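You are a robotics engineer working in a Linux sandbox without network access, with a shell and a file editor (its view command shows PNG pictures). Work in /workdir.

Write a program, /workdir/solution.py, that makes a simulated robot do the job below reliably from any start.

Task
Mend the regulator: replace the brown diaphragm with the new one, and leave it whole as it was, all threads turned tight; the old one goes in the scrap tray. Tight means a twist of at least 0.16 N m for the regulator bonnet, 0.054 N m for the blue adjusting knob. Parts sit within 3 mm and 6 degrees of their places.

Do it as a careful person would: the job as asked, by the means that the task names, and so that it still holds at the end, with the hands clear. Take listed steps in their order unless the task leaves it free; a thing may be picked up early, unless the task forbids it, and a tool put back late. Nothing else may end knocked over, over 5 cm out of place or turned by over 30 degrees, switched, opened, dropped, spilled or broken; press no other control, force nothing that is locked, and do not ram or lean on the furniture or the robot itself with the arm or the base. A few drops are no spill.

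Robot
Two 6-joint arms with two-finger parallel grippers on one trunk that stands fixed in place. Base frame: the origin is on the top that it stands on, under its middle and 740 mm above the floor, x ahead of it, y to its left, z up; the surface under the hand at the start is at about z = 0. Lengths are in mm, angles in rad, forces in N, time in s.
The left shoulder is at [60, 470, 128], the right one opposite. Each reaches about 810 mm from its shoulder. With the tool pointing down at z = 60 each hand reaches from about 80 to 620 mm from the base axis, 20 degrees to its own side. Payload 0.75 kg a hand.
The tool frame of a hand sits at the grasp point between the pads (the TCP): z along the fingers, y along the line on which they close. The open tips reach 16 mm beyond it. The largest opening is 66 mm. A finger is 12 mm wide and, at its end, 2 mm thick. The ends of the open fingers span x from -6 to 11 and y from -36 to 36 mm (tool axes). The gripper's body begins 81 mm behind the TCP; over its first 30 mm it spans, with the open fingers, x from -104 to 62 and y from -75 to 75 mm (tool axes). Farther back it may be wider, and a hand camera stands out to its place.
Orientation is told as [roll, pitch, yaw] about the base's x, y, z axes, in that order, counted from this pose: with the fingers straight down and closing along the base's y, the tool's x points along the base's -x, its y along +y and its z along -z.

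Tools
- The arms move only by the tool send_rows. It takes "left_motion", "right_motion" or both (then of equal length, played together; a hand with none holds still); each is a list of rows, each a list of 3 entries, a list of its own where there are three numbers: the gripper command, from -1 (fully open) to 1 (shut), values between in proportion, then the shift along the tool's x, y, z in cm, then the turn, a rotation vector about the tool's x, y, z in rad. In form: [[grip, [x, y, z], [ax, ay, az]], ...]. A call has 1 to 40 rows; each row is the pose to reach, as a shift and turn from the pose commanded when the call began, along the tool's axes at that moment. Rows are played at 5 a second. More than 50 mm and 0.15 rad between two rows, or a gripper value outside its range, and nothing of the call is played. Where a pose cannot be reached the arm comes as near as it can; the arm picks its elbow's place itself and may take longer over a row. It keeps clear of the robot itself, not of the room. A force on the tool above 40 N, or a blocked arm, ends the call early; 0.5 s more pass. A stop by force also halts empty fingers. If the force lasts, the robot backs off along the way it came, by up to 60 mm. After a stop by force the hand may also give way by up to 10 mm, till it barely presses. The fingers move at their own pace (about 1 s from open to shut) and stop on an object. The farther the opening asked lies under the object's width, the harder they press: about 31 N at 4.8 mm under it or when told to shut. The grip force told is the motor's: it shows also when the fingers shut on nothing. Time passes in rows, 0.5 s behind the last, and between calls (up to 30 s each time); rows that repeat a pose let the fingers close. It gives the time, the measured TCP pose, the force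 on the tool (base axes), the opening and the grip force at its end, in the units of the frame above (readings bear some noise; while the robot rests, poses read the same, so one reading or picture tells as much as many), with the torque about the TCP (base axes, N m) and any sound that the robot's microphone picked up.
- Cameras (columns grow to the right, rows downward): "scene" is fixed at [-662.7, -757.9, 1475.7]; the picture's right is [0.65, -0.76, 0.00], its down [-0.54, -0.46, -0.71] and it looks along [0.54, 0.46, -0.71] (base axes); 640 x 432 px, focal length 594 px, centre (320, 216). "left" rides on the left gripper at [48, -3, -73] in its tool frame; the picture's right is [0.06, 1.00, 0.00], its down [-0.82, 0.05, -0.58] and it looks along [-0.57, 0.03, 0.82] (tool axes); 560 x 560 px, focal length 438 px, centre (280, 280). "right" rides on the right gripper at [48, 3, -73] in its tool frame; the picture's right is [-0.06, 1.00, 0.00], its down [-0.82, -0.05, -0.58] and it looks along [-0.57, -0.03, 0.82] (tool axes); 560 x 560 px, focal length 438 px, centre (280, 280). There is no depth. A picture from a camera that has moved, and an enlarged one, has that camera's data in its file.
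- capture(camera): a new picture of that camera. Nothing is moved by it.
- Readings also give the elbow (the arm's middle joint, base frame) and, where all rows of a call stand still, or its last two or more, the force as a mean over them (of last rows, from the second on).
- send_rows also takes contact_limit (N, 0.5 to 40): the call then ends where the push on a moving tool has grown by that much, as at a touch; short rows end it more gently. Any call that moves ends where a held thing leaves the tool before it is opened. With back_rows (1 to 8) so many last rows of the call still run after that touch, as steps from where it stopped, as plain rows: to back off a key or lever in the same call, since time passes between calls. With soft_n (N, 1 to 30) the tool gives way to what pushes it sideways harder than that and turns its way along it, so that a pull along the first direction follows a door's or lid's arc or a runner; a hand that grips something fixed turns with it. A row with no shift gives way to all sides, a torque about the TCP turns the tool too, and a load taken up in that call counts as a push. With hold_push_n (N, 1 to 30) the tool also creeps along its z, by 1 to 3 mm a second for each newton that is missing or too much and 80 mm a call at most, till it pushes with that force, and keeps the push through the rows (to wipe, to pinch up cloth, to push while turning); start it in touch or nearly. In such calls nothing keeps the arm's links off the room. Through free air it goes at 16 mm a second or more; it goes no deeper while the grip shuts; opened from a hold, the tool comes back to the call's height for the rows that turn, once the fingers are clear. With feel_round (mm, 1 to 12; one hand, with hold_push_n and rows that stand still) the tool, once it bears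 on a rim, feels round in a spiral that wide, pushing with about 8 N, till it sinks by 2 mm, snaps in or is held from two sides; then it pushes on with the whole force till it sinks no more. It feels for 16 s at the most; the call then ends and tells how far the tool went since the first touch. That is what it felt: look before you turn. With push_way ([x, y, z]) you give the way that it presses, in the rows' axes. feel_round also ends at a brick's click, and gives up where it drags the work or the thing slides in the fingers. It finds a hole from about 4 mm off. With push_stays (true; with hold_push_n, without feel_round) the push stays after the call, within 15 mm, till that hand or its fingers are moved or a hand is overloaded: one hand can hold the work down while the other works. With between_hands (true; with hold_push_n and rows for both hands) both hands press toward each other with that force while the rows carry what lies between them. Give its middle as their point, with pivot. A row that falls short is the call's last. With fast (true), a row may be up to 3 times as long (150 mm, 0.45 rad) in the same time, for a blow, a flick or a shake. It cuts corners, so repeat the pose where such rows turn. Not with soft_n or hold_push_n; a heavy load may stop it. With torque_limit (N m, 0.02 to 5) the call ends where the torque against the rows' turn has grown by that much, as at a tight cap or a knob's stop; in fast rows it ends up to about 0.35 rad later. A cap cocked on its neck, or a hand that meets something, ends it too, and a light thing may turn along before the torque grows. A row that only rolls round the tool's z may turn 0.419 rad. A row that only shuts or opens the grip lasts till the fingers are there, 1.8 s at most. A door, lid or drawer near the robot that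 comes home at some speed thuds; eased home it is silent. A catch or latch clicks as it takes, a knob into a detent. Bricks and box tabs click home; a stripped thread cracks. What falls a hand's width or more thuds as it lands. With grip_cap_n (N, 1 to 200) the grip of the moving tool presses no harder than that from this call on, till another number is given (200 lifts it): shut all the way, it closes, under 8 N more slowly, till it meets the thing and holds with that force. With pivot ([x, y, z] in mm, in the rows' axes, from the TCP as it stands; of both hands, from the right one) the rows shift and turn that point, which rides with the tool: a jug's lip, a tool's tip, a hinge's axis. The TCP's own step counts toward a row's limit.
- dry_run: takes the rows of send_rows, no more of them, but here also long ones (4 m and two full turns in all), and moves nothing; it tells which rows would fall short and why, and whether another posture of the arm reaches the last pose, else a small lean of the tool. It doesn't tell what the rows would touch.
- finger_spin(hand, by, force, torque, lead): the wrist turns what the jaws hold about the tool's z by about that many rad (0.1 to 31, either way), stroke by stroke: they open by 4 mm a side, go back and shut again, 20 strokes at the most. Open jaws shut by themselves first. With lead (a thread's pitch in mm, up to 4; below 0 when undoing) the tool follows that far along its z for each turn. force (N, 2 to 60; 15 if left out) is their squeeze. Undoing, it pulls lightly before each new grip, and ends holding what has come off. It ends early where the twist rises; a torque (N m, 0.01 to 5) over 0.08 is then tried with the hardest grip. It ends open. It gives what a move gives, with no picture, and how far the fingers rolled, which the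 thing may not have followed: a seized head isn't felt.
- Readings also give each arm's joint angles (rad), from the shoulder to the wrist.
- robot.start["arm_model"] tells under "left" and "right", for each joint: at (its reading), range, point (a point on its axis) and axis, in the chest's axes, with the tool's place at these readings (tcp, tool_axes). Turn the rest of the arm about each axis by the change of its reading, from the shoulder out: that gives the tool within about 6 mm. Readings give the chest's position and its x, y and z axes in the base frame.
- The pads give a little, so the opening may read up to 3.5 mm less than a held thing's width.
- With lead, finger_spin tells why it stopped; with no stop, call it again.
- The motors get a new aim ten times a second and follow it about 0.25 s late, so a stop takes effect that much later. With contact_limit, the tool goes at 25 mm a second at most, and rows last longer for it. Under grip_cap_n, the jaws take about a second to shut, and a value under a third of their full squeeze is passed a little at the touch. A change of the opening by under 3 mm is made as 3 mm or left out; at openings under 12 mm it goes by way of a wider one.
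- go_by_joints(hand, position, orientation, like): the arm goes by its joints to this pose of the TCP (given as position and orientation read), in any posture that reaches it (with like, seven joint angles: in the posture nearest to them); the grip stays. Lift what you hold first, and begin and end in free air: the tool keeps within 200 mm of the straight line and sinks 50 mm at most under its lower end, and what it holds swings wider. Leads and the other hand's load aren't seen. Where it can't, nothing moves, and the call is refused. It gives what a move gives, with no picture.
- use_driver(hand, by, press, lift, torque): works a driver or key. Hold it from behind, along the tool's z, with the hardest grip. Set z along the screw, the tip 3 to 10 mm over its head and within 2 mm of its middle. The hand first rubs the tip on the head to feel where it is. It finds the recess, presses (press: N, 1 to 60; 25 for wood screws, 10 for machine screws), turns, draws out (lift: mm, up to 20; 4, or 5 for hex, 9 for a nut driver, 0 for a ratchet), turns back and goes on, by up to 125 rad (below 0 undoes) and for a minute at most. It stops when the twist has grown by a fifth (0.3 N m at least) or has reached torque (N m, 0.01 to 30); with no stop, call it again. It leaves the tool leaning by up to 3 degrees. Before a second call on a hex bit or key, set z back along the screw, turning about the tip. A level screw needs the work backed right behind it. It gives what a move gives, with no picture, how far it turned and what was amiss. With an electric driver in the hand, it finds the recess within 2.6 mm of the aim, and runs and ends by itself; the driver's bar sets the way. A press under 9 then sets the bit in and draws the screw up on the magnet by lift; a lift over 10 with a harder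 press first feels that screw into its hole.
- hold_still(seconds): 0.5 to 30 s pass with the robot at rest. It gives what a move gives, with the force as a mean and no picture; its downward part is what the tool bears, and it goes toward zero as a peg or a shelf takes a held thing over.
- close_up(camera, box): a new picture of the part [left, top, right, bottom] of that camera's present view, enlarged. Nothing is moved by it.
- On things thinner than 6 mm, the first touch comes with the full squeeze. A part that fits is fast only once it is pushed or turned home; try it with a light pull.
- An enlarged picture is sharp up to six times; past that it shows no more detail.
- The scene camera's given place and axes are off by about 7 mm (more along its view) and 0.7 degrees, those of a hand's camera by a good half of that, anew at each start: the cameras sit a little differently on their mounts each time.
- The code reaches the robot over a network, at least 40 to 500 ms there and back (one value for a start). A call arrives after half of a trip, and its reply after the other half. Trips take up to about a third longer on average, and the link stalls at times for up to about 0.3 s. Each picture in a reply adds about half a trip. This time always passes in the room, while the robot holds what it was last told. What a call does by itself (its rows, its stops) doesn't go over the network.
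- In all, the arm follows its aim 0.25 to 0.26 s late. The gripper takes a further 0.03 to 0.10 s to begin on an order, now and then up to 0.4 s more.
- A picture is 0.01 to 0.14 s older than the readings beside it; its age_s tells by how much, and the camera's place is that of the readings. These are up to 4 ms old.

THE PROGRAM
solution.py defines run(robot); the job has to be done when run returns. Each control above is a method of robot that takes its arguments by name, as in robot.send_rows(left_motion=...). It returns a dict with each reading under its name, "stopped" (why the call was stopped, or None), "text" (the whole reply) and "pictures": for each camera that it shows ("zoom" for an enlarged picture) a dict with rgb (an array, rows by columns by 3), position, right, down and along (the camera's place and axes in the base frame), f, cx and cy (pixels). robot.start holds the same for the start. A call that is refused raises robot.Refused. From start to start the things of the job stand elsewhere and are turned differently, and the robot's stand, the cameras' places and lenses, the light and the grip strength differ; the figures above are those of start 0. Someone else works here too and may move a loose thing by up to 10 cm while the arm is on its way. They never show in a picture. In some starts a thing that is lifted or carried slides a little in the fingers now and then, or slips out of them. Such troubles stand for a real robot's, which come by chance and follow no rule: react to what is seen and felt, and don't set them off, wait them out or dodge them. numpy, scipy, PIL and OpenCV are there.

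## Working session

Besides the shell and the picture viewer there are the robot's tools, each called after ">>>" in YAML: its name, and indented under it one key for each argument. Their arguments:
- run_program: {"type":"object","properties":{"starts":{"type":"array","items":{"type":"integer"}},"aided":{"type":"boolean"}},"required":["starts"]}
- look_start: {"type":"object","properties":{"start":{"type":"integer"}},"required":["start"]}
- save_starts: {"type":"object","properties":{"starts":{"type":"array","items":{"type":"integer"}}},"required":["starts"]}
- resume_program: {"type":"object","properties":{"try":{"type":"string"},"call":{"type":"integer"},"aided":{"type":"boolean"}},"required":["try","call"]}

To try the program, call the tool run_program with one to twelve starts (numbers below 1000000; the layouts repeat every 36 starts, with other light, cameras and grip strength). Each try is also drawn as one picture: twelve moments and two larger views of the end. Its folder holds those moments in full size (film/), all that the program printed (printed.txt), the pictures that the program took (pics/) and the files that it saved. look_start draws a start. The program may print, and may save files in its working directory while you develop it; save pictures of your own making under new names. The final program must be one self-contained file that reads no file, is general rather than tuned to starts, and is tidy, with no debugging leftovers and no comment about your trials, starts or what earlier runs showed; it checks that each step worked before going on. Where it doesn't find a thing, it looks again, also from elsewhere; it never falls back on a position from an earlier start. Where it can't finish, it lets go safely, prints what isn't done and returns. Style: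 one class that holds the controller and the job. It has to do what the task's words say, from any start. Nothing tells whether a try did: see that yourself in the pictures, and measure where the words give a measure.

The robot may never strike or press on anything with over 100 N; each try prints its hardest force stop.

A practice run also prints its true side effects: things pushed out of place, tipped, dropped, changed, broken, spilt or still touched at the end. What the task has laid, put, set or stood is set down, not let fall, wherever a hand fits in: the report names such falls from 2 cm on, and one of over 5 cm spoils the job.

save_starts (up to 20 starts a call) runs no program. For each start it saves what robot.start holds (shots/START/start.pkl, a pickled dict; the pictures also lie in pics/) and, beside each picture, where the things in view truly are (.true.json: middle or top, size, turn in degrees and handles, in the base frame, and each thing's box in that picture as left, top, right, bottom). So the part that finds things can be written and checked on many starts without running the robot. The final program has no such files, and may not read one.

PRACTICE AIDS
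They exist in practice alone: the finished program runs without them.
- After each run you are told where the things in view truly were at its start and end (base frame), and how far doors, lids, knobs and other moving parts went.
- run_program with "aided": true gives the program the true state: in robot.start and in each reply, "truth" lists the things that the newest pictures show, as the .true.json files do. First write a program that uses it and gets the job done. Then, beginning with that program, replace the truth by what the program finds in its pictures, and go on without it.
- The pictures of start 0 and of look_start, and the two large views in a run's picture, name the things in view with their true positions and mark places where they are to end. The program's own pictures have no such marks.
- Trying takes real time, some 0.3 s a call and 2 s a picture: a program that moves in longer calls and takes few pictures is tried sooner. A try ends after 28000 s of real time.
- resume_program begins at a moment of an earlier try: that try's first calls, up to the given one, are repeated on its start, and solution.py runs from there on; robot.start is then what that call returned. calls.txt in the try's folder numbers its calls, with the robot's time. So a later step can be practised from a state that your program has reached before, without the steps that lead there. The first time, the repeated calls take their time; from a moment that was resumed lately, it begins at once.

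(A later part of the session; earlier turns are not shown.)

```bash
cd /workdir && ls && wc -l main.py hook.py && cat mk.sh && sed -n 1,420p main.py
```

```text
bench.py
cal1.pkl
cal1.py
cal25.pkl
core.py
dbg.sh
dev
devlog.py
exp1.py
exp2.py
exp3.py
geo10.py
geo2.pkl
geo2.py
geo3.py
geo4.py
geo5.py
geo6.py
geo7.py
geo8.py
geo9.py
hook.py
inj.sh
ins.sh
last.sh
lay.py
ld.py
lib1.py
lib2.py
loose.pkl
main.py
mk.sh
mont.py
ol.sh
old
pics
pics.py
rp.py
runs
sag.pkl
shots
solution.py
start0
t1.py
t10.py
t11.py
t12.py
t13.py
t14.py
t15.py
t16.py
t17.py
t18.py
t19.py
t2.py
t20.py
t21.py
t22.py
t23.py
t24.py
t25.py
t26.py
t27.py
t28.py
t29.py
t3.py
t30.py
t31.py
t32.py
t33.py
t34.py
t35.py
t36.py
t37.py
t38.py
t39.py
t4.py
t5.py
t6.py
t7.py
t8.py
t9.py
v
 1481 main.py
   66 hook.py
 1547 total
cd /workdir; cat main.py hook.py > solution.py; python3 -c "import solution"
"""Replace the diaphragm of a pressure regulator, working with the left hand.

Lengths are in mm and angles in rad. Poses are 4 x 4 matrices in the base frame; a part's
own frame has its origin in the middle of its foot and z along its axis.
"""
import itertools
from contextlib import suppress
from functools import partial
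from types import SimpleNamespace as Record

import cv2
import numpy as np
from numpy.linalg import inv, norm
from scipy.ndimage import distance_transform_edt, map_coordinates, maximum_filter
from scipy.optimize import least_squares
from scipy.spatial.transform import Rotation

UP = np.array([0.0, 0.0, 1.0])
DOWN = np.diag([-1.0, 1.0, -1.0])
HANGING = np.diag([-1.0, 1.0, -1.0, 1.0])


# ---------------------------------------------------------------- geometry

def unit(vectors):
    return vectors / norm(vectors, axis=-1, keepdims=True)


def turn(vector):
    return cv2.Rodrigues(np.array(vector, float))[0]


def pose(position=(0, 0, 0), rotation=np.eye(3)):
    frame = np.eye(4)
    frame[:3, :3], frame[:3, 3] = rotation, position
    return frame


def upright(position, yaw=0.0):
    return pose(position, turn(yaw * UP))


def leaning(position, yaw, lean, way):
    """An upright frame whose foot is then swung by an angle toward a bearing."""
    return pose(position, turn([lean * np.sin(way), -lean * np.cos(way), 0]) @ turn(yaw * UP))


def raised(frame, height):
    return pose(height * UP) @ frame


def apply(frame, points):
    return np.asarray(points, float) @ frame[:3, :3].T + frame[:3, 3]


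def difference(goal, frame):
    """Shift and rotation vector that lead from a frame to a goal."""
    rotation = Rotation.from_matrix(goal[:3, :3] @ frame[:3, :3].T)
    return np.r_[goal[:3, 3] - frame[:3, 3], rotation.as_rotvec()]


def bearing(vector):
    return np.arctan2(vector[1], vector[0])


def tilt(frame):
    return np.arccos(np.clip(frame[2, 2], -1, 1))


def foot_height(part, lean):
    """How high the middle of a part's foot is when it rests on the table with this lean."""
    return max(radius * abs(np.sin(lean)) - z * np.cos(lean) for radius, z in part.rims)


def apart(first, second):
    """Level distance between two poses."""
    return norm(first[:2, 3] - second[:2, 3])


def beside(points, cylinders):
    """Level distance from each point to each upright cylinder (x, y, radius, top)."""
    return norm(points[..., None, :2] - cylinders[:, :2], axis=-1) - cylinders[:, 2]


def clearance(points, cylinders):
    return np.maximum(beside(points, cylinders), points[:, 2:] - cylinders[:, 3]).min()


def read_pose(reply, side='left'):
    rotation = Rotation.from_euler('xyz', reply[side + '_orientation']).as_matrix()
    return pose(reply[side + '_position'], rotation @ DOWN)


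def camera_pose(picture):
    axes = np.c_[picture['right'], picture['down'], picture['along']]
    return pose(picture['position'], Rotation.from_matrix(axes).as_matrix())


# ---------------------------------------------------------------- what things look like
# An outline lists points on a thing's edges as seen from an eye: each with its tangent, the
# colour plane that is high on its left ('any' where either side may be the brighter), and by
# how much the real edge may stray.

CLOSE = 200  # from farther away, fine edges blur and are left out


def grain(colours):
    """Cosine and sine of twice the bearing of the step at each pixel; 0 where it is faint."""
    smooth = cv2.GaussianBlur(colours, (0, 0), 0.7)
    x, y = (cv2.Sobel(smooth, -1, *order) / 8 for order in ((1, 0), (0, 1)))
    xx, xy, yy = ((first * second).sum(2) for first, second in ((x, x), (x, y), (y, y)))
    return np.dstack([xx - yy, 2 * xy]) / (xx + yy + 0.015 ** 2)[..., None]


def segment(start, end, count, plane, slack=0.0):
    points = np.linspace(start, end, count)
    tangents = np.tile(unit(points[-1] - points[0]), (count, 1))
    return points, tangents, [plane] * count, [slack] * count


def arc(radius, centre, middle, span, count, plane, sense=1, slack=0.0):
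    angles = middle + span * (np.arange(count) * 2 + 1 - count) / count
    spokes = np.c_[np.cos(angles), np.sin(angles), np.zeros(count)]
    return centre + radius * spokes, sense * np.cross(UP, spokes), [plane] * count, [slack] * count


def flanks(eye, radius, low, high, count, plane, slack=0.0):
    half = np.arccos(radius / max(radius, norm(eye[:2])))
    lines = []
    for side in (-1, 1):
        foot = turn((bearing(eye) + side * half) * UP) @ [radius, 0, 0]
        lines.append(segment(*(foot + low * UP, foot + high * UP)[::side], count, plane, slack))
    return lines


def join(edges):
    return [np.concatenate(column) for column in zip(*edges)]


def clear_of(edge, eye, discs, depth=1):
    """An edge less the points seen through level discs (x, y, z, radius), out to a depth."""
    rays, discs = edge[0] - eye, np.array(discs, float)
    along = (discs[:, 2] - eye[2]) / rays[:, 2:]
    miss = norm(eye[:2] + rays[:, None, :2] * along[..., None] - discs[:, :2], axis=2)
    covered = ((along > 0) & (along < depth) & (miss < discs[:, 3])).any(1)
    return [np.array(column)[~covered] for column in edge]


def hub_outline(eye, metal):
    """A diaphragm's plate and peg, which stay in sight when it lies in the regulator."""
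    near, far = bearing(eye), bearing(-eye)
    plate = [arc(15.2, 2.2 * UP, near, 1.3, 24, metal),
             clear_of(arc(15.4, 3.7 * UP, far, 1.7, 36, metal), eye, [(0, 0, 17, 7.4)])]
    details = [arc(17.25, 2.55 * UP, near, 1.4, 24, 'dark'),
               arc(7, 15.35 * UP, near, 0.7, 10, 'dark', -1, slack=0.15),
               arc(6.35, 18 * UP, near, np.pi, 20, 'any')]
    return join(plate + details if norm(eye) < CLOSE else plate)


def diaphragm_outline(eye, metal, rubber):
    return join([hub_outline(eye, metal),
                 arc(22, 0 * UP, bearing(eye), 1.55, 26, rubber, slack=0.25),
                 arc(22, 1.3 * UP, bearing(-eye), 1.55, 30, rubber)])


def spring_outline(eye):
    edges = flanks(eye, 12.86, 6, 27, 10, 'green', 0.25)
    for height, end in ((2.5, 1), (30, -1)):
        over = np.copysign(1, eye[2] - height)
        wire, *rest = arc(11.3, height * UP, bearing(end * over * eye), 1.4, 26, 'green', over, 0.25)
        edges.append((wire + 1.6 * unit(np.cross(rest[0], eye - wire)), *rest))
    return join(edges)


def button_outline(eye):
    """The rims and flanks of a stack of cylinders, less what the stack itself hides."""
    stack = np.array([(7, 0.1, 6.1), (13.25, 6.1, 10.1), (7.5, 10.1, 20.1)])
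    edges = []
    for radius, low, high in stack:
        edges += [arc(radius, z * UP, 0, np.pi, int(3.5 * radius), 'any') for z in (low, high)]
        edges += flanks(eye, radius, low + 2, high - 1, int((high - low) / 2), 'any')
    edges = join(edges)
    rays = edges[0][:, None] + unit(eye - edges[0])[:, None] * np.arange(1, 28)[:, None]
    solid = np.interp(rays[..., 2], stack[:, 1:].ravel(), stack[:, 0].repeat(2), 0, 0)
    hidden = (norm(rays[..., :2], axis=2) < solid - 0.05).any(1)
    return [column[~hidden] for column in edges]


def knob_outline(eye):
    near, far = bearing(eye), bearing(-eye)
    return join([arc(17.9, 100.1 * UP, far, 1.3, 40, 'blue'),
                 arc(17.9, 100.1 * UP, near, 1.5, 24, 'any'),
                 arc(19.6, 82 * UP, near, 1.1, 10, 'blue', slack=1.2),
                 *flanks(eye, 20.3, 84, 95, 5, 'blue', 0.8)])


def bonnet_outline(eye):
    return join([knob_outline(eye),
                 arc(19.45, 61.45 * UP, bearing(eye), 1.2, 24, 'any'),
                 arc(16.92, 64.45 * UP, bearing(eye), 1.2, 24, 'any'),
                 arc(29.47, 2.4 * UP, bearing(eye), 1.1, 22, 'any')])


def gauge_outline(eye, centre=np.zeros(3)):
    return join([arc(22.1, centre, 0, np.pi, 36, 'white')])


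def turned(outline, rotation, eye):
    """The outline of a thing that is turned about the middle of its foot."""
    points, tangents, *rest = outline(eye @ rotation)
    return points @ rotation.T, tangents @ rotation.T, *rest


def regulator_outline(eye):
    """The gauges' faces, the base plate and its lugs, less what the body hides."""
    edges = [gauge_outline(eye, centre) for centre in GAUGES]
    for side, (start, end, count, top, bevel) in itertools.product((-1, 1), PLATE):
        start, end = side * np.array([[*start, 0.0], [*end, 0.0]])
        out = np.cross(unit(end - start), UP)
        beyond = (eye - start) @ out
        wall = np.interp(beyond / eye[2], [0.1, 0.2], [0.4 * top, 0.7])
        shift = bevel * (unit(out * eye[2] - beyond * UP) - out)
        shift += UP * (wall + bevel if beyond > 0 else top - bevel)
        edges.append(segment(start + shift, end + shift, count, 'dark'))
    return clear_of(join(edges), eye, BODY)


def finger_corners(gap, side):
    return FINGER * [1, side, 1] + [0, side * gap / 2, 0]


def finger_outline(eye, gap):
    edges = []
    for side, (first, count) in itertools.product((-1, 1), ((0, 20), (2, 10), (3, 24))):
        start, end = finger_corners(gap, side)[first:first + 2] - TIPS
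        ends = (0.9 * start + 0.1 * end, 0.1 * start + 0.9 * end)
        edges.append(segment(*ends[::side], count, 'dark'))
    return join(edges)


# The regulator: gauge faces, plate edges (from, to, points, height, bevel), and its bulk as
# level discs (x, y, z, radius).
GAUGES = np.array([[62.07, -52.05, 51.5], [62.07, 52.05, 51.5]])
PLATE = [((40, -41), (40, 41), 24, 11.7, 1.5), ((36, 45), (16, 45), 8, 11.7, 1.5),
         ((-16, 45), (-36, 45), 8, 11.7, 1.5), ((12, 50), (12, 64), 6, 3.2, 0),
         ((-12, 64), (-12, 50), 6, 3.2, 0), ((9, 66.9), (-9, 66.9), 7, 3.2, 0)]
BODY = np.array(
    [(0, 0, z, 31 if z < 80 else 22.5) for z in range(15, 153, 8)]
    + [(0, y, z, 15 if -80 < y < -60 else 9) for y in range(-96, 52, 7) for z in (33, 40, 47)]
    + [(*gauge[:2] * share, 40, 7) for gauge in GAUGES for share in np.arange(0.35, 0.75, 0.06)]
    + [(*gauge[:2], z, 26) for gauge in GAUGES for z in (32, 40, 48)], float)

# What the arm must keep clear of, as upright cylinders (x, y, radius, top): the opened
# regulator in its own frame, the leaflet leaning back from its foot, and the camera mast.
BULK = [(0, 0, 32, 62), (0, 0, 56, 12), (0, 45, 12, 50), (0, -45, 12, 50), (0, -66, 16, 55),
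        (0, -78, 17, 55), (0, -97, 10, 50), *((*gauge[:2], 26, 53) for gauge in GAUGES)]
LEAFLET = [(x, y, 20, min(270, 1.9 * (x + 20)))
           for x in range(20, 171, 30) for y in range(-200, 201, 25)]
MAST = [(0, 0, 48, 45), (0, 0, 28, 900)]

# The loose parts.
#   pinch, width: where the pads take hold, and the jaws' gap there
#   sink: how far the part may slide down in the fingers
#   seat, proud: height of its foot in the regulator, and how much higher it may seem to sit
#   gates, play: heights at which it could catch going in, and how well it has to be centred
#   drop: the height at which it is let go
#   core: what shows of its outline in the regulator
#   colour: a ring on it (radius, height), and the plane and range of that ring's colour
#   rims, rests: the rims (radius, height) it can rest on, and the leans at which it can lie
#     fallen over, each with the bearings, from the outward one, in which to look for it
RIM = 62
DIAPHRAGM = dict(radius=22, height=18, pinch=13, width=14, opening=34, squeeze=200, sink=3,
                 seat=57, proud=1.5, gates=[RIM], play=0.5, drop=59.5, rims=[(22, 0)], rests=[])
NEW = Record(name='new diaphragm', **DIAPHRAGM, colour=(19, 1, 'brown', -0.5, 0.14),
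             outline=partial(diaphragm_outline, metal='brass', rubber='black'),
             core=partial(hub_outline, metal='brass'))
OLD = Record(name='brown diaphragm', **DIAPHRAGM, colour=(19, 1, 'brown', 0.14, np.inf),
             outline=partial(diaphragm_outline, metal='pale', rubber='brown'),
             core=partial(hub_outline, metal='pale'))
SPRING = Record(name='spring', radius=13, height=32, pinch=17, width=26, opening=46, squeeze=18,
                sink=8, seat=61, proud=2.5, gates=[75, RIM], play=0.7, drop=61,
                outline=spring_outline, core=spring_outline, colour=(11, 16, 'pale', 0.6, np.inf),
                rims=[(13, 0)], rests=[(np.pi / 2, np.linspace(-1.47, 1.47, 16))])
BUTTON = Record(name='spring button', radius=13, height=20, pinch=18, width=15, opening=36,
                squeeze=200, sink=3, seat=87, proud=1.5, gates=[93], play=0.7, drop=87.5,
                outline=button_outline, core=button_outline, colour=(10, 10, 'yellow', -0.06, 0.06),
                rims=[(7, 0), (13.25, 10), (7.5, 20)],
                rests=[(0.75, np.linspace(-3, 3, 20)), (2.09, np.linspace(-3, 3, 20)), (np.pi, [0])])
FALLEN_BUTTON = Record(**{**vars(BUTTON), 'pinch': 8, 'width': 26, 'opening': 48})
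BONNET = Record(name='bonnet', radius=30, height=100, pinch=43, width=39, opening=60, squeeze=200,
                sink=38, seat=56, proud=2.5, gates=[110, 76, RIM], play=0.6, drop=56,
                outline=bonnet_outline, core=bonnet_outline, colour=(12, 100, 'blue', 0.1, np.inf),
                rims=[(30, 0)], rests=[])
TRAY = Record(name='scrap tray', radius=70, height=30, floor=4)

# The threads, and the height of the bonnet's foot when it is tight. pinch is a height over the
# table; brake is the twist that ends a stroke, twist the reading to turn up to, and least the
# reading that still proves the thread tight.
PITCH, CLOSED = 1.5, 52
KNOB_THREAD = Record(name='knob', pinch=137, turns=2, brake=0.06, twist=0.2, least=0.14)
BONNET_THREAD = Record(name='bonnet', pinch=97, turns=3.4, brake=0.12, twist=0.28, least=0.23)

# The hand, in the tool frame: a finger's corners, the tips, the middle of the pads, points on
# the outside of a shut finger and on the camera and body, and the camera's free line of sight.
FINGER = np.array([[13.5, 11.4, -10], [8.4, -0.4, 16], [6, 0, 16], [-2.1, -0.1, 16],
                   [-22.4, 5.6, -40]])
TIPS = np.array([0.0, 0.0, 16.0])
PADS = np.array([0.0, 0.0, 10.0])
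FINGER_HULL = np.array([(-4, 2, 16), (9, 2, 16), (-12, 12, -10), (14, 12, -10), (-22, 22, -35),
                        (20, 22, -35), (-35, 0, -58), (-35, 30, -58), (25, 30, -58)])
HULL = np.array([(x, y, -58) for x in (45, 75) for y in (-23, 0, 23)]
                + [(x, y, -81) for x in (-104, -60, -20, 20, 62) for y in (-75, -35, 0, 35, 75)])
GAZE = unit(np.array([-0.37, 0.0, 0.93]))

# The arm: its moving joints, how far friction holds each behind its command, how far a step
# scatters, the room kept to the ends of the ranges, and what is added to that for a grasp.
JOINTS = [0, 1, 3, 4, 5, 6]
FRICTION = np.array([2.2, 11, 9, 3.8, 5, 2.5]) / 1000
SCATTER = np.array([1.4, 1.8, 1.8, 2.0, 2.4, 2.0]) / 1000
MARGIN = np.array([0.01, 0.1, 0.3, 0.1, 0.06, 0.1])
SPARE = np.array([0.02, 0.05, 0.12, 0.05, 0.03, 0.1])
DROOP = (-6e-5, 2e-5)  # what each mm of reach adds to the shoulder's sag and to its friction
WAIST_RANGE = (-1.1, 1.328)  # farther round, the arm meets its own stand
WRIST, REACH, LIMB_RADIUS = -200 * UP, 606, 50
LEANS = np.arange(0, 0.8, 0.07)
UPRIGHT = 0.09  # the most that a part may lean in the fingers when it is fitted
FALLEN = 0.45  # a part that leans more is taken with the hand leaning the same way

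# How far (mm) edges are sought in the successive rounds of fitting a part.
CLOSING_IN = [4, 2.5, 1.5, 0.8, 0.6]

# Survey stations (x, y, yaw) that between them show all the table the left hand can reach.
SAFE_HEIGHT = 300
STATIONS = [(210, 400, -1.57), (160, 280, -1.57), (200, 90, -1.57), (280, 0, -1.57),
            (170, 260, -2.7), (190, 270, 0), (190, 60, 0), (300, 170, 0), (230, 380, 0.8),
            (200, 600, 0.8)]
MAP_CORNER, MAP_CELL, MAP_SIZE = np.array([-150.0, -350.0, 0.0]), 2.0, (400, 560)


class RegulatorRepair:
    """Drives the left arm by sight and carries out the repair."""

    def __init__(self, robot):
        start = robot.start
        self.robot = robot
        self.model = start['arm_model']['left']
        self.chest = pose(start['chest position'], np.transpose(start['chest axes']))
        self.shoulder = apply(self.chest, self.model['point'][1])
        self.limits = np.array([WAIST_RANGE, *np.array(self.model['range'])[JOINTS[1:]]]).T
        self.offsets = np.zeros(6)
        self.sag, self.drag = np.array([0, -0.006, 0, 0, 0, 0]), FRICTION
        self.aim = read_pose(start)
        self.grip = -1.0
        self.mount = self.read_mount = inv(self.aim) @ camera_pose(start['pictures']['left'])
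        self.gain = np.ones(3, np.float32)
        self.table = np.zeros(MAP_SIZE[::-1])
        self.clutter = self.table < 0
        self.view = self.regulator = self.leaflet = self.closed_height = self.open_height = None
        self.places, self.blocked, self.bumps = {}, [], 0
        self.held = self.in_hand = self.grasped = None
        self.note(start)

    # ------------------------------------------------------------ kinematics

    def chain(self, joints):
        """The tool's pose at these joint angles, and its Jacobian."""
        frame, axes, points = self.chest, [], []
        for angle, index in zip(joints, JOINTS):
            axis, point = unit(np.array(self.model['axis'][index])), self.model['point'][index]
            axes.append(frame[:3, :3] @ axis)
            points.append(apply(frame, point))
            rotation = turn(axis * (angle - self.model['at'][index]))
            frame = frame @ pose(point - rotation @ point, rotation)
        u, _, v = np.linalg.svd(np.transpose(self.model['tool_axes']))
        tool = frame @ pose(self.model['tcp'], u @ v)
        return tool, np.c_[np.cross(axes, tool[:3, 3] - points), axes].T

    def solve(self, goal, joints):
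        """The joint angles, near these, that put the tool at the goal."""
        for _ in range(40):
            tool, jacobian = self.chain(joints)
            step = np.linalg.lstsq(jacobian, difference(goal, tool), rcond=None)[0]
            joints = joints + step / max(1.0, abs(step).max() / 0.3)
            if abs(step).max() < 1e-5:
                break
        return joints

    def posture(self, goal, margin=MARGIN):
        """True joint angles for a goal, or None where it is not comfortably in reach."""
        wrist = apply(goal, WRIST) - self.shoulder
        low, high = self.limits + self.offsets + [margin, -margin]
        waist = -bearing(wrist)
        if norm(wrist) > REACH or waist > high[0] + 0.02:
            return None
        roll = (waist + bearing(-goal[:3, 0]) + np.pi) % (2 * np.pi) - np.pi
        joints = self.solve(goal, np.array([waist, 0.0, 1.5, 0.0, 1.5, roll]))
        inside = (joints > low).all() and (joints < high).all()
        return joints if inside and norm(difference(goal, self.chain(joints)[0])) < 0.1 else None

    @property
    def tool(self):
        return self.chain(self.joints + self.offsets)[0]

    @property
    def skew(self):
        """How far the held part leans in the fingers."""
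        return tilt(HANGING @ self.in_hand)

    def attitudes(self, point, yaw):
        """Tool poses at a point: straight down, then leaning more and more, outward or inward."""
        ways = bearing(point - self.shoulder) - np.array([0, 0.8, 1.6])
        return (leaning(point, yaw, lean, way) @ HANGING for lean in LEANS for way in ways)

    def stance(self, point, yaw):
        """The most upright pose in which the tool reaches a point, or None."""
        tools = self.attitudes(np.array(point, float), yaw)
        return next((tool for tool in tools if self.posture(tool) is not None), None)

    def admits(self, goal):
        """Whether the robot itself finds the way to a goal free of its own body."""
```

```bash
cd /workdir && sed -n 420,860p main.py
```

```text
        """Whether the robot itself finds the way to a goal free of its own body."""
        path = np.linspace(self.joints, self.posture(goal) - self.offsets, 7)[1:]
        verdict = self.robot.dry_run(left_motion=self.rows(self.steps(path)))
        return 'fall short' not in verdict['text']

    # ------------------------------------------------------------ motion

    def note(self, reply):
        self.reply = reply
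        self.joints = self.solve(read_pose(reply), np.take(reply['left_joint angles'], JOINTS))

    def steps(self, commands):
        """The shifts and turns that lead from the commanded pose to these joint angles."""
        steps = np.array([difference(inv(self.aim) @ self.chain(command)[0], np.eye(4))
                          for command in commands])
        for before, rotation in zip(steps[:, 3:], steps[1:, 3:]):
            if norm(rotation - before) > np.pi:
                rotation *= 1 - 2 * np.pi / norm(rotation)
        return steps

    def rows(self, steps):
        return [[self.grip, (step[:3] / 10).tolist(), step[3:].tolist()] for step in steps]

    def play(self, steps, **options):
        """Send steps to the arm; True if all were played."""
        self.note(self.robot.send_rows(left_motion=self.rows(steps), **options))
        self.aim = self.aim @ pose(steps[-1][:3], turn(steps[-1][3:]))
        if self.reply['stopped'] or 'as far as' in self.reply['text']:
            self.aim = read_pose(self.reply)
            self.bumps += 'force on the tool' in self.reply['text']
            return False
        return True

    def follow(self, path, moving, learning):
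        """Lead the joints along a path, each command ahead by the lag that its joint will have."""
        origin = self.joints
        way = np.sign(np.diff(path, axis=0, prepend=[origin])) * moving
        levers = [apart(self.chain(joints)[0] @ pose(WRIST), pose(self.shoulder)) for joints in path]
        load = np.outer(np.subtract(levers, 300), np.eye(6)[1])
        lead = self.sag + DROOP[0] * load + way * (self.drag + DROOP[1] * load)
        commands = np.clip(path + lead, *self.limits)
        for first in range(0, len(commands), 24):
            if not self.play(self.steps(commands[first:first + 24])):
                if not self.reply['stopped']:
                    back = self.steps([origin])
                    self.play(back / max(1, norm(back[0, :3]) / 30, norm(back[0, 3:]) / 0.12))
                return False
        short = learning * np.clip(path[-1] - self.joints, -0.007, 0.007)
        self.sag = np.clip(self.sag + 0.7 * short, -0.018, 0.018)
        self.drag = np.clip(self.drag + 0.3 * short * way[-1], 0.4 * FRICTION, 1.8 * FRICTION)
        return True

    def move(self, goal, pace=25.0):
        """Take the tool to a goal on a straight line, easing in and out."""
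        start, here = self.joints + self.offsets, self.tool[:3, 3]
        end = None if goal is None else self.posture(goal)
        if end is None:
            return False
        change = end - start
        swing = abs(change[[0, 3, 5]]).sum() + abs(change[1] + change[2] + change[4])
        count = int(1.6 * max(norm(goal[:3, 3] - here) / pace, swing / 0.1)) + 2
        path = []
        for share in (1 - np.cos(np.linspace(0, np.pi, count + 1)[1:])) / 2:
            joints = start + share * change
            waypoint = pose(here + share * (goal[:3, 3] - here), self.chain(joints)[0][:3, :3])
            path.append(self.solve(waypoint, joints) - self.offsets)
        return self.follow(np.array(path), abs(change) > 0.001, 0.6)

    def nudge(self, joints, moving, learning=0.0, pace=0.012):
        count = int(abs(joints - self.joints).max() / pace) + 1
        return self.follow(np.linspace(self.joints, joints, count + 1)[1:], moving, learning)

    def relax(self):
        """Command the arm to where it stands, so that it no longer presses."""
        self.nudge(self.joints, False)

    def settle(self, goal, across, along, point=PADS, tries=10):
        """Bring a point of the tool to where the goal has it, within these tolerances.

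        Every joint that moves adds some scatter, so each step uses as few as will do.
        """
        def worst(error):
            return max(norm(error[:2]), abs(error[2]), norm(error[3:5]), abs(error[5]))

        weights = 1 / np.array([across, across, along, 0.03, 0.03, 0.08])
        stuck, distances = np.zeros(6), [0.0]
        for remaining in range(tries, -1, -1):
            tool, jacobian = self.chain(self.joints + self.offsets)
            jacobian[:3] += np.cross(jacobian[3:].T, tool[:3, :3] @ point).T
            jacobian *= weights[:, None]
            error = difference(goal @ pose(point), tool @ pose(point)) * weights
            if worst(error) < 1:
                return True
            distances.append(norm(error[:3] / weights[:3]))
            if not remaining or distances[-1] > 25 or min(distances[-3:]) > 3:
                return False
            options = []
            for chosen in list(itertools.product((False, True), repeat=6))[1:]:
                chosen, change = np.array(chosen), np.zeros(6)
                change[chosen] = np.linalg.lstsq(jacobian[:, chosen], error, rcond=None)[0]
                left = jacobian @ change - error
                scatter = (jacobian ** 2).sum(0) @ (SCATTER ** 2 * chosen + (0.05 * change) ** 2)
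                if worst(left) < 0.85:
                    options.append((2 * left @ left + scatter + 0.05 * chosen.sum(), change))
            change, before = min(options, key=lambda option: option[0])[1], self.joints
            boost = np.where(stuck * change > 0, 0.6 * stuck * SCATTER, 0)
            if not self.nudge(before + change + boost, change != 0, 0.3):
                return False
            idle = (self.joints - before) * np.sign(change) < 0.4 * abs(change)
            stuck = idle * (np.sign(change) + stuck * (stuck * change > 0))

    def swing(self, rise, joints, point):
        """The turn of the shoulder alone that lifts a point of the tool by this much."""
        tool, jacobian = self.chain(joints)
        lever = jacobian[:3, 1] + np.cross(jacobian[3:, 1], tool[:3, :3] @ point)
        return np.eye(6)[1] * rise / lever[2]

    def creep(self, height, point):
        """Lower a point of the tool by the shoulder alone; False if something bears it up."""
        start, stalls = self.joints, 0
        for _ in range(10):
            before = apply(self.tool, point)[2]
            if before < height + 0.4:
                return True
            depth = min(3.0, before - height + 0.3)
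            change = self.swing(-depth - 1.5 * stalls, self.joints + self.offsets, point)
            target = np.where(change, self.joints + change, start)
            moved = self.nudge(target, change != 0, pace=0.005)
            stalls = stalls + 1 if before - apply(self.tool, point)[2] < 0.25 * depth else 0
            if not moved or stalls > 2:
                break
        return False

    def roll(self, angle, pace=0.4, advance=0.0, **options):
        """Roll the tool about its axis, clockwise from above, and advance along it."""
        shares = np.linspace(0, 1, int(np.ceil(abs(angle) / pace)) + 1)[1:]
        return self.play(np.outer(shares, [0, 0, advance, 0, 0, angle]), **options)

    def open(self, width):
        self.grip = max(-1.0, 1 - width / 33)
        self.held = self.in_hand = None
        self.play(np.zeros((1, 6)))

    def shut(self, squeeze):
        self.grip = 1.0
        self.play(np.zeros((2, 6)), grip_cap_n=squeeze)

    def gripping(self, width):
        return abs(self.reply['left_finger_gap'] - width) < 4

    def clear_right_hand(self):
        """Send the right hand to its own side if it stands over the left hand's table."""
        for _ in range(3):
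            tool = read_pose(self.reply, 'right')
            if tool[1, 3] < -350:
                return
            aside = [min(tool[0, 3], 280), -self.shoulder[1], max(tool[2, 3], SAFE_HEIGHT - 20)]
            path = apply(inv(tool), np.linspace(tool[:3, 3], aside, 25)[1:])
            rows = [[-1, (point / 10).tolist(), [0, 0, 0]] for point in path]
            self.note(self.robot.send_rows(right_motion=rows))

    # ------------------------------------------------------------ keeping clear

    def obstacles(self, ignore=()):
        """The known things on the table as upright cylinders (x, y, radius, top)."""
        found = [(*apply(self.regulator, [x, y, 0])[:2], *size) for x, y, *size in BULK]
        if self.leaflet is not None:
            found += [(*apply(self.leaflet, [x, y, 0])[:2], *size) for x, y, *size in LEAFLET]
        names = set(self.places) - {part.name for part in (*ignore, self.held) if part}
        for part in (NEW, OLD, SPRING, BUTTON, BONNET, TRAY):
            if part.name in names:
                x, y, z = self.places[part.name][:3, 3]
                found.append((x, y, part.radius, z + part.height))
        return np.array(found)

    @staticmethod
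    def hull(gap):
        """Points on the outside of the hand, in the tool frame."""
        finger = FINGER_HULL + [0, gap / 2, 0]
        return np.r_[HULL, finger, finger * [1, -1, 1]]

    def limbs(self, tool):
        """Points along the middle of the forearm and the wrist."""
        wrist = apply(tool, WRIST)
        span = wrist - self.shoulder
        bend = np.sqrt(max(0, REACH ** 2 - span @ span)) * unit(np.cross(np.cross(span, UP), span))
        elbow = self.shoulder + (span + bend) / 2
        return np.r_[np.linspace(elbow, wrist, 8), apply(tool, [0.65 * WRIST])]

    def crowding(self, tool, gap, things):
        """A cost for the hand coming here: near known things or the robot, or over clutter."""
        points = apply(tool, np.r_[self.hull(gap), self.hull(gap) - 30 * UP])
        body = points[:len(HULL)]
        room = min(clearance(points, np.r_[things, MAST, [(*self.shoulder[:2], 90, 400)]]),
                   clearance(self.limbs(tool), things) - LIMB_RADIUS, body[:, 2].min() - 10)
        over = self.mapped(self.clutter, body) * np.where(body[:, 2] < 60, 3, 0.5)
        return max(0, 4.5 - room / 5) ** 3 + over.sum()

    def travel(self, goal):
        """Go up, across and down to a goal, no higher than it takes to clear what is between."""
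        end = self.posture(goal)
        if end is None:
            return False
        here, hull = self.tool, self.hull(self.reply['left_finger_gap'])
        if self.held:
            foot = arc(self.held.radius, -self.held.sink * UP, 0, np.pi, 8, None)[0]
            hull = np.r_[hull, apply(self.in_hand, foot)]
        things = self.obstacles()
        height = 0.0
        for position, joints in zip(np.linspace(here[:3, 3], goal[:3, 3], 30),
                                    np.linspace(self.joints + self.offsets, end, 30)):
            points = apply(pose(position * [1, 1, 0], self.chain(joints)[0][:3, :3]), hull)
            floor = np.where(beside(points, things) < 20, things[:, 3], 15).max(1)
            height = max(height, (floor + 10 + 30 * self.bumps - points[:, 2]).max())
        pace = 18.0 if self.held else 28.0
        for corner in (here, goal):
            if corner[2, 3] < height - 3:
                over = raised(corner, height - corner[2, 3])
                if self.posture(over) is None:
                    over = self.stance(over[:3, 3], bearing(-corner[:3, 0]))
                if not self.move(over, pace):
                    return False
        return self.move(goal, 14.0 if goal[2, 3] < height - 3 else pace)

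    # ------------------------------------------------------------ pictures

    def look(self):
        picture = self.robot.capture(camera='left')['pictures']['left']
        joints = self.solve(camera_pose(picture) @ inv(self.read_mount), self.joints)
        centre = np.array([picture['cx'], picture['cy']]) - 0.5
        self.view = Record(rgb=picture['rgb'], focal=picture['f'], centre=centre, joints=joints,
                           gap=self.reply['left_finger_gap'])
        return self.develop(self.view)

    def develop(self, view):
        """Give a view its camera pose and its colour planes, blank where the fingers are."""
        view.tool = self.chain(view.joints + self.offsets)[0]
        view.camera = view.tool @ self.mount
        image = view.rgb.astype(np.float32) / self.gain
        red, green, blue = np.moveaxis(image, 2, 0) / (cv2.blur(image.mean(2), (41, 41)) + 30)
        warmth, rust = red - blue, 3 * red - 4.65 * green + 1.65 * blue
        view.planes = dict(
            any=0.7 * np.dstack([red, green, blue]), dark=-0.6 * (red + green), white=blue, blue=-warmth,
            green=2 * green - red - blue, black=-0.6 * (red + green) - 1.5 * warmth,
            brown=rust, pale=-rust, brass=2 * np.minimum(warmth, 0.3) + 0.3 * red,
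            yellow=(green - blue) / (red + green + blue + 0.1))
        fingers = np.zeros(red.shape, np.uint8)
        for side in (-1, 1):
            edge = self.project(view, apply(view.tool, finger_corners(view.gap, side)))
            edge[[0, 4]] = edge[[1, 3]] + 3000 * unit(edge[[0, 4]] - edge[[1, 3]])
            cv2.fillPoly(fingers, [np.int32(edge)], 1)
        view.free = 1 - cv2.dilate(fingers, np.ones((9, 9), np.uint8))
        view.grain = grain(view.planes['any']) * view.free[..., None]
        return view

    @staticmethod
    def project(view, points):
        local = apply(inv(view.camera), points)
        return local[..., :2] / local[..., 2:] * view.focal + view.centre

    @staticmethod
    def flatten(view, image, corner, cell, size):
        """An image resampled on a level grid that begins at a corner; zero outside the picture."""
        lens = np.c_[view.focal * np.eye(3, 2), [*view.centre, 1]]
        grid = np.array([[cell, 0, corner[0]], [0, cell, corner[1]], [0, 0, corner[2]], [0, 0, 1]])
        return cv2.warpPerspective(image, lens @ inv(view.camera)[:3] @ grid, size,
                                   flags=cv2.INTER_LINEAR | cv2.WARP_INVERSE_MAP)

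    def scan(self, view, outline, centre, half):
        """How well (0 to 1) an outline matches at best on the level of a centre, and where.

        Edges of known colour are judged by their step; where there are none, the edges'
        directions have to do.
        """
        eye = view.camera[:3, 3] - centre
        edges = outline(eye)
        signed = edges[2] != 'any'
        points, tangents, planes, _ = (column[signed | ~signed.any()][::2] for column in edges)
        corner, cell = centre - [half, half, 0], np.clip(norm(eye) / 300, 0.5, 1.5)
        flat = partial(self.flatten, view, cell=cell, size=(int(2 * half / cell) + 1,) * 2)
        score = 0
        for point, tangent, plane in zip(points, tangents, planes):
            if plane == 'any':
                x, y = unit(np.subtract(*self.project(view, centre + [point, point + tangent])))
                score += flat(view.grain, corner + point) @ np.float32([y * y - x * x, -2 * x * y])
            else:
                inward = 2.2 * unit(np.cross(eye - point, tangent))
                inner, outer = (flat(view.planes[plane], corner + point + side * inward)
                                for side in (1, -1))
                score += np.clip((inner - outer) / 0.2, -0.5, 1) * flat(view.free, corner + point)
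        row, column = np.unravel_index(score.argmax(), score.shape)
        return score.max() / len(points), corner + cell * np.array([column, row, 0])

    def candidates(self, view, outline, centre, reach):
        """Scores and likely places of an outline within reach of a centre, the best first."""
        tiles = np.arange(-round(reach / 100 - 0.01), round(reach / 100 - 0.01) + 1) * 100.0
        found = []
        for x, y in itertools.product(tiles, tiles):
            local = apply(inv(view.camera), centre + [x, y, 0])
            if norm(local[:2]) < local[2] + 60 and local[2] > 60:
                found.append(self.scan(view, outline, centre + [x, y, 0], min(reach, 50)))
        return sorted((hit for hit in found if hit[0] > 0.3), key=lambda hit: -hit[0])

    def edges(self, view, frame, outline, reach):
        """Seek each edge point across its edge: whether found, where, and the edge's normal."""
        points, tangents, planes, _ = outline
        pixels = self.project(view, apply(frame, points))
        along = unit(self.project(view, apply(frame, points + 0.1 * tangents)) - pixels)
        normals = np.c_[-along[:, 1], along[:, 0]]
        offsets = np.arange(-reach - 1, reach + 1.01, 0.5)
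        slopes = np.zeros((len(points), len(offsets) - 4))
        for plane in set(planes):
            own = planes == plane
            across = pixels[own, None] + normals[own, None] * offsets[:, None]
            profile = sum(cv2.remap(view.planes[plane], np.float32(across + slide * along[own, None]),
                                    None, cv2.INTER_LINEAR, borderMode=cv2.BORDER_REPLICATE)
                          for slide in (-1, 0, 1)) / 3
            steps = profile[:, :-4] - profile[:, 4:]
            slopes[own] = norm(steps, axis=2) if plane == 'any' else steps
        best = np.clip(slopes.argmax(1), 1, slopes.shape[1] - 2)
        before, peak, after = (slopes[np.arange(len(best)), best + step] for step in (-1, 0, 1))
        fraction = np.clip((before - after) / (2 * (before - 2 * peak + after) - 1e-9), -1, 1)
        found = (peak > 0.06) & (peak >= before) & (peak >= after)
        return found, pixels + normals * (offsets[best + 2] + fraction / 2)[:, None], normals

    def fit(self, view, shape, guess, spread, reaches, pivot=np.eye(4), masked=True):
        """Refine a pose until the outline lies on the picture's edges.

        spread tells how far the guess may be off, along and about its own axes through the
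        pivot. The result holds the pose and the number and share of points that met an edge.
        """
        frame, prior = guess, 1 / np.square(spread)
        for reach in reaches:
            eye = apply(inv(frame), view.camera[:3, 3])
            outline, scale = shape(eye), view.focal / norm(eye)
            pixels = self.project(view, apply(frame, outline[0]))
            seen = ((pixels > 3) & (pixels < np.array(view.free.shape[::-1]) - 4)).all(1)
            if masked:
                seen[seen] = view.free[tuple(pixels[seen].astype(int).T[::-1])]
            if seen.sum() < 15:
                return Record(pose=guess, hits=0, share=0.0)
            outline = [column[seen] for column in outline]
            points, slack = outline[0], outline[3] * scale
            found, targets, normals = self.edges(
                view, frame, outline, max(2, round(reach * scale + slack.max())))
            for _ in range(4):
                relative = inv(view.camera) @ frame
                local = apply(relative, points)
                misses = ((self.project(view, apply(frame, points)) - targets) * normals).sum(1)
                slopes = np.c_[normals, -(normals * local[:, :2]).sum(1) / local[:, 2]]
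                slopes = slopes * view.focal / local[:, 2:] @ relative[:3, :3]
                jacobian = np.c_[slopes, np.cross(points - pivot[:3, 3], slopes)]
                weights = found / (max(0.4, reach * scale / 6) ** 2 + slack ** 2 + misses ** 2) / 4
                strayed = difference(inv(guess @ pivot) @ frame @ pivot, np.eye(4))
                step = -np.linalg.solve(jacobian.T @ (jacobian * weights[:, None]) + np.diag(prior),
                                        jacobian.T @ (weights * misses) + prior * strayed)
                frame = frame @ pivot @ pose(step[:3], turn(step[3:])) @ inv(pivot)
        good = found & (abs(misses) < max(1.0, 0.4 * scale) + 1.5 * slack)
        return Record(pose=frame, hits=good.sum(), share=good.mean())

    def chart(self, view):
        """Add this view's votes to the table's map: above 0 is bare, below 0 is cluttered."""
        shade = cv2.GaussianBlur(view.planes['dark'], (0, 0), 1.2)
        slope = np.hypot(cv2.Sobel(shade, -1, 1, 0), cv2.Sobel(shade, -1, 0, 1)) / 8
        busy = (slope > 0.035) | (abs(view.planes['blue']) > 0.25) | (view.planes['green'] > 0.2)
        marks = np.where(cv2.dilate(np.uint8(busy), np.ones((5, 5), np.uint8)), -1, 1)
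        marks = np.float32(marks * cv2.erode(view.free, np.ones((15, 15), np.uint8)))
        flat = self.flatten(view, marks, MAP_CORNER, MAP_CELL, MAP_SIZE)
        local = apply(inv(view.camera), self.cells())
        update = (abs(flat) > 0.9) & (local[..., 2] > 0.8 * norm(local, axis=2) - 20)
        update &= norm(local, axis=2) < 1.5 * view.camera[2, 3]
        self.table[update] += np.where(flat[update] > 0, 1, -1.6)
        self.clutter = maximum_filter(self.table < 0, 15)

    @staticmethod
    def cells():
        columns, rows = np.meshgrid(*map(np.arange, MAP_SIZE))
        return MAP_CORNER + MAP_CELL * np.stack([columns, rows, 0 * rows], 2)

    @staticmethod
    def mapped(chart, points):
        """A map's values at these points."""
        cells = (points[..., :2] - MAP_CORNER[:2]) / MAP_CELL
        return map_coordinates(chart, np.moveaxis(cells, -1, 0)[::-1], order=0)

    def find_leaflet(self):
        """The leaflet's foot, if any: a long straight edge of clutter behind the regulator."""
        grid = np.moveaxis(np.mgrid[50:400:2.0, -500:501:10.0, 0:1], 0, -1)[:, :, 0]
        longest = 18
        for yaw in np.arange(-0.7, 0.7, 0.015):
            points = apply(self.regulator @ upright([0, 0, 0], yaw), grid)
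            marks = np.sign(self.mapped(self.table, points))
            edge = 1.0 * ((marks[:-4] > 0) & (marks[4:] < 0)) - (marks[4:] > 0)
            length = cv2.filter2D(edge, -1, np.ones((1, 43)), borderType=cv2.BORDER_CONSTANT)
            if length.max() > longest:
                longest = length.max()
                foot = points[4:].reshape(-1, 3)[length.argmax()]
                self.leaflet = upright(foot, bearing(self.regulator[:3, 0]) + yaw)

    def vantage(self, target, distance, yaw):
        """A tool pose from which the camera sees a target, clear of the fingers."""
        for tool in self.attitudes(target, yaw):
            tool[:3, 3] -= tool[:3, :3] @ (self.mount[:3, 3] + distance * GAZE)
            tool[2, 3] = max(tool[2, 3], SAFE_HEIGHT - 20)
            if self.posture(tool) is not None:
                return tool
        return None

    def survey(self, near=None):
        """Views from the survey stations, beginning with those closest to a place."""
        stations = STATIONS if near is None else sorted(STATIONS, key=lambda station: norm(
            apply(upright([*station[:2], 0], station[2]), [90, 0, 0])[:2] - near[:2, 3]))
        for x, y, yaw in stations:
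            self.ascend(SAFE_HEIGHT - 40)
            if self.move(self.stance([x, y, SAFE_HEIGHT], yaw)):
                yield self.look()

    def ascend(self, height):
        tool = self.tool
        if tool[2, 3] < height:
            self.move(self.stance([*tool[:2, 3], height], bearing(-tool[:3, 0])))

    @staticmethod
    def underfoot(view, height=0.0):
        """The point at this height that the camera's gaze falls on."""
        gaze = view.tool[:3, :3] @ GAZE
        return view.camera[:3, 3] + gaze * (height - view.camera[2, 3]) / gaze[2]

    # ------------------------------------------------------------ the regulator

    def spot_regulator(self, view):
        """The regulator's pose in a view, known by its gauges, knob and plate, or None."""
        guesses = [] if self.regulator is None else [self.regulator]
        centre, reach = self.underfoot(view, GAUGES[0, 2]), 120 if guesses else 220
        faces = [place for _, place in self.candidates(view, gauge_outline, centre, reach)[:5]]
        knobs = [place for _, place in self.candidates(view, knob_outline, centre, reach)[:2]]
        for knob, face, gauge in itertools.product(knobs, faces, GAUGES):
            if abs(norm(face - knob) - norm(gauge[:2])) < 14:
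                guesses.append(upright(face, bearing(face - knob) - bearing(gauge)) @ pose(-gauge))
        for first, second in itertools.permutations(faces, 2):
            if abs(norm(second - first) - norm(GAUGES[1] - GAUGES[0])) < 10:
```

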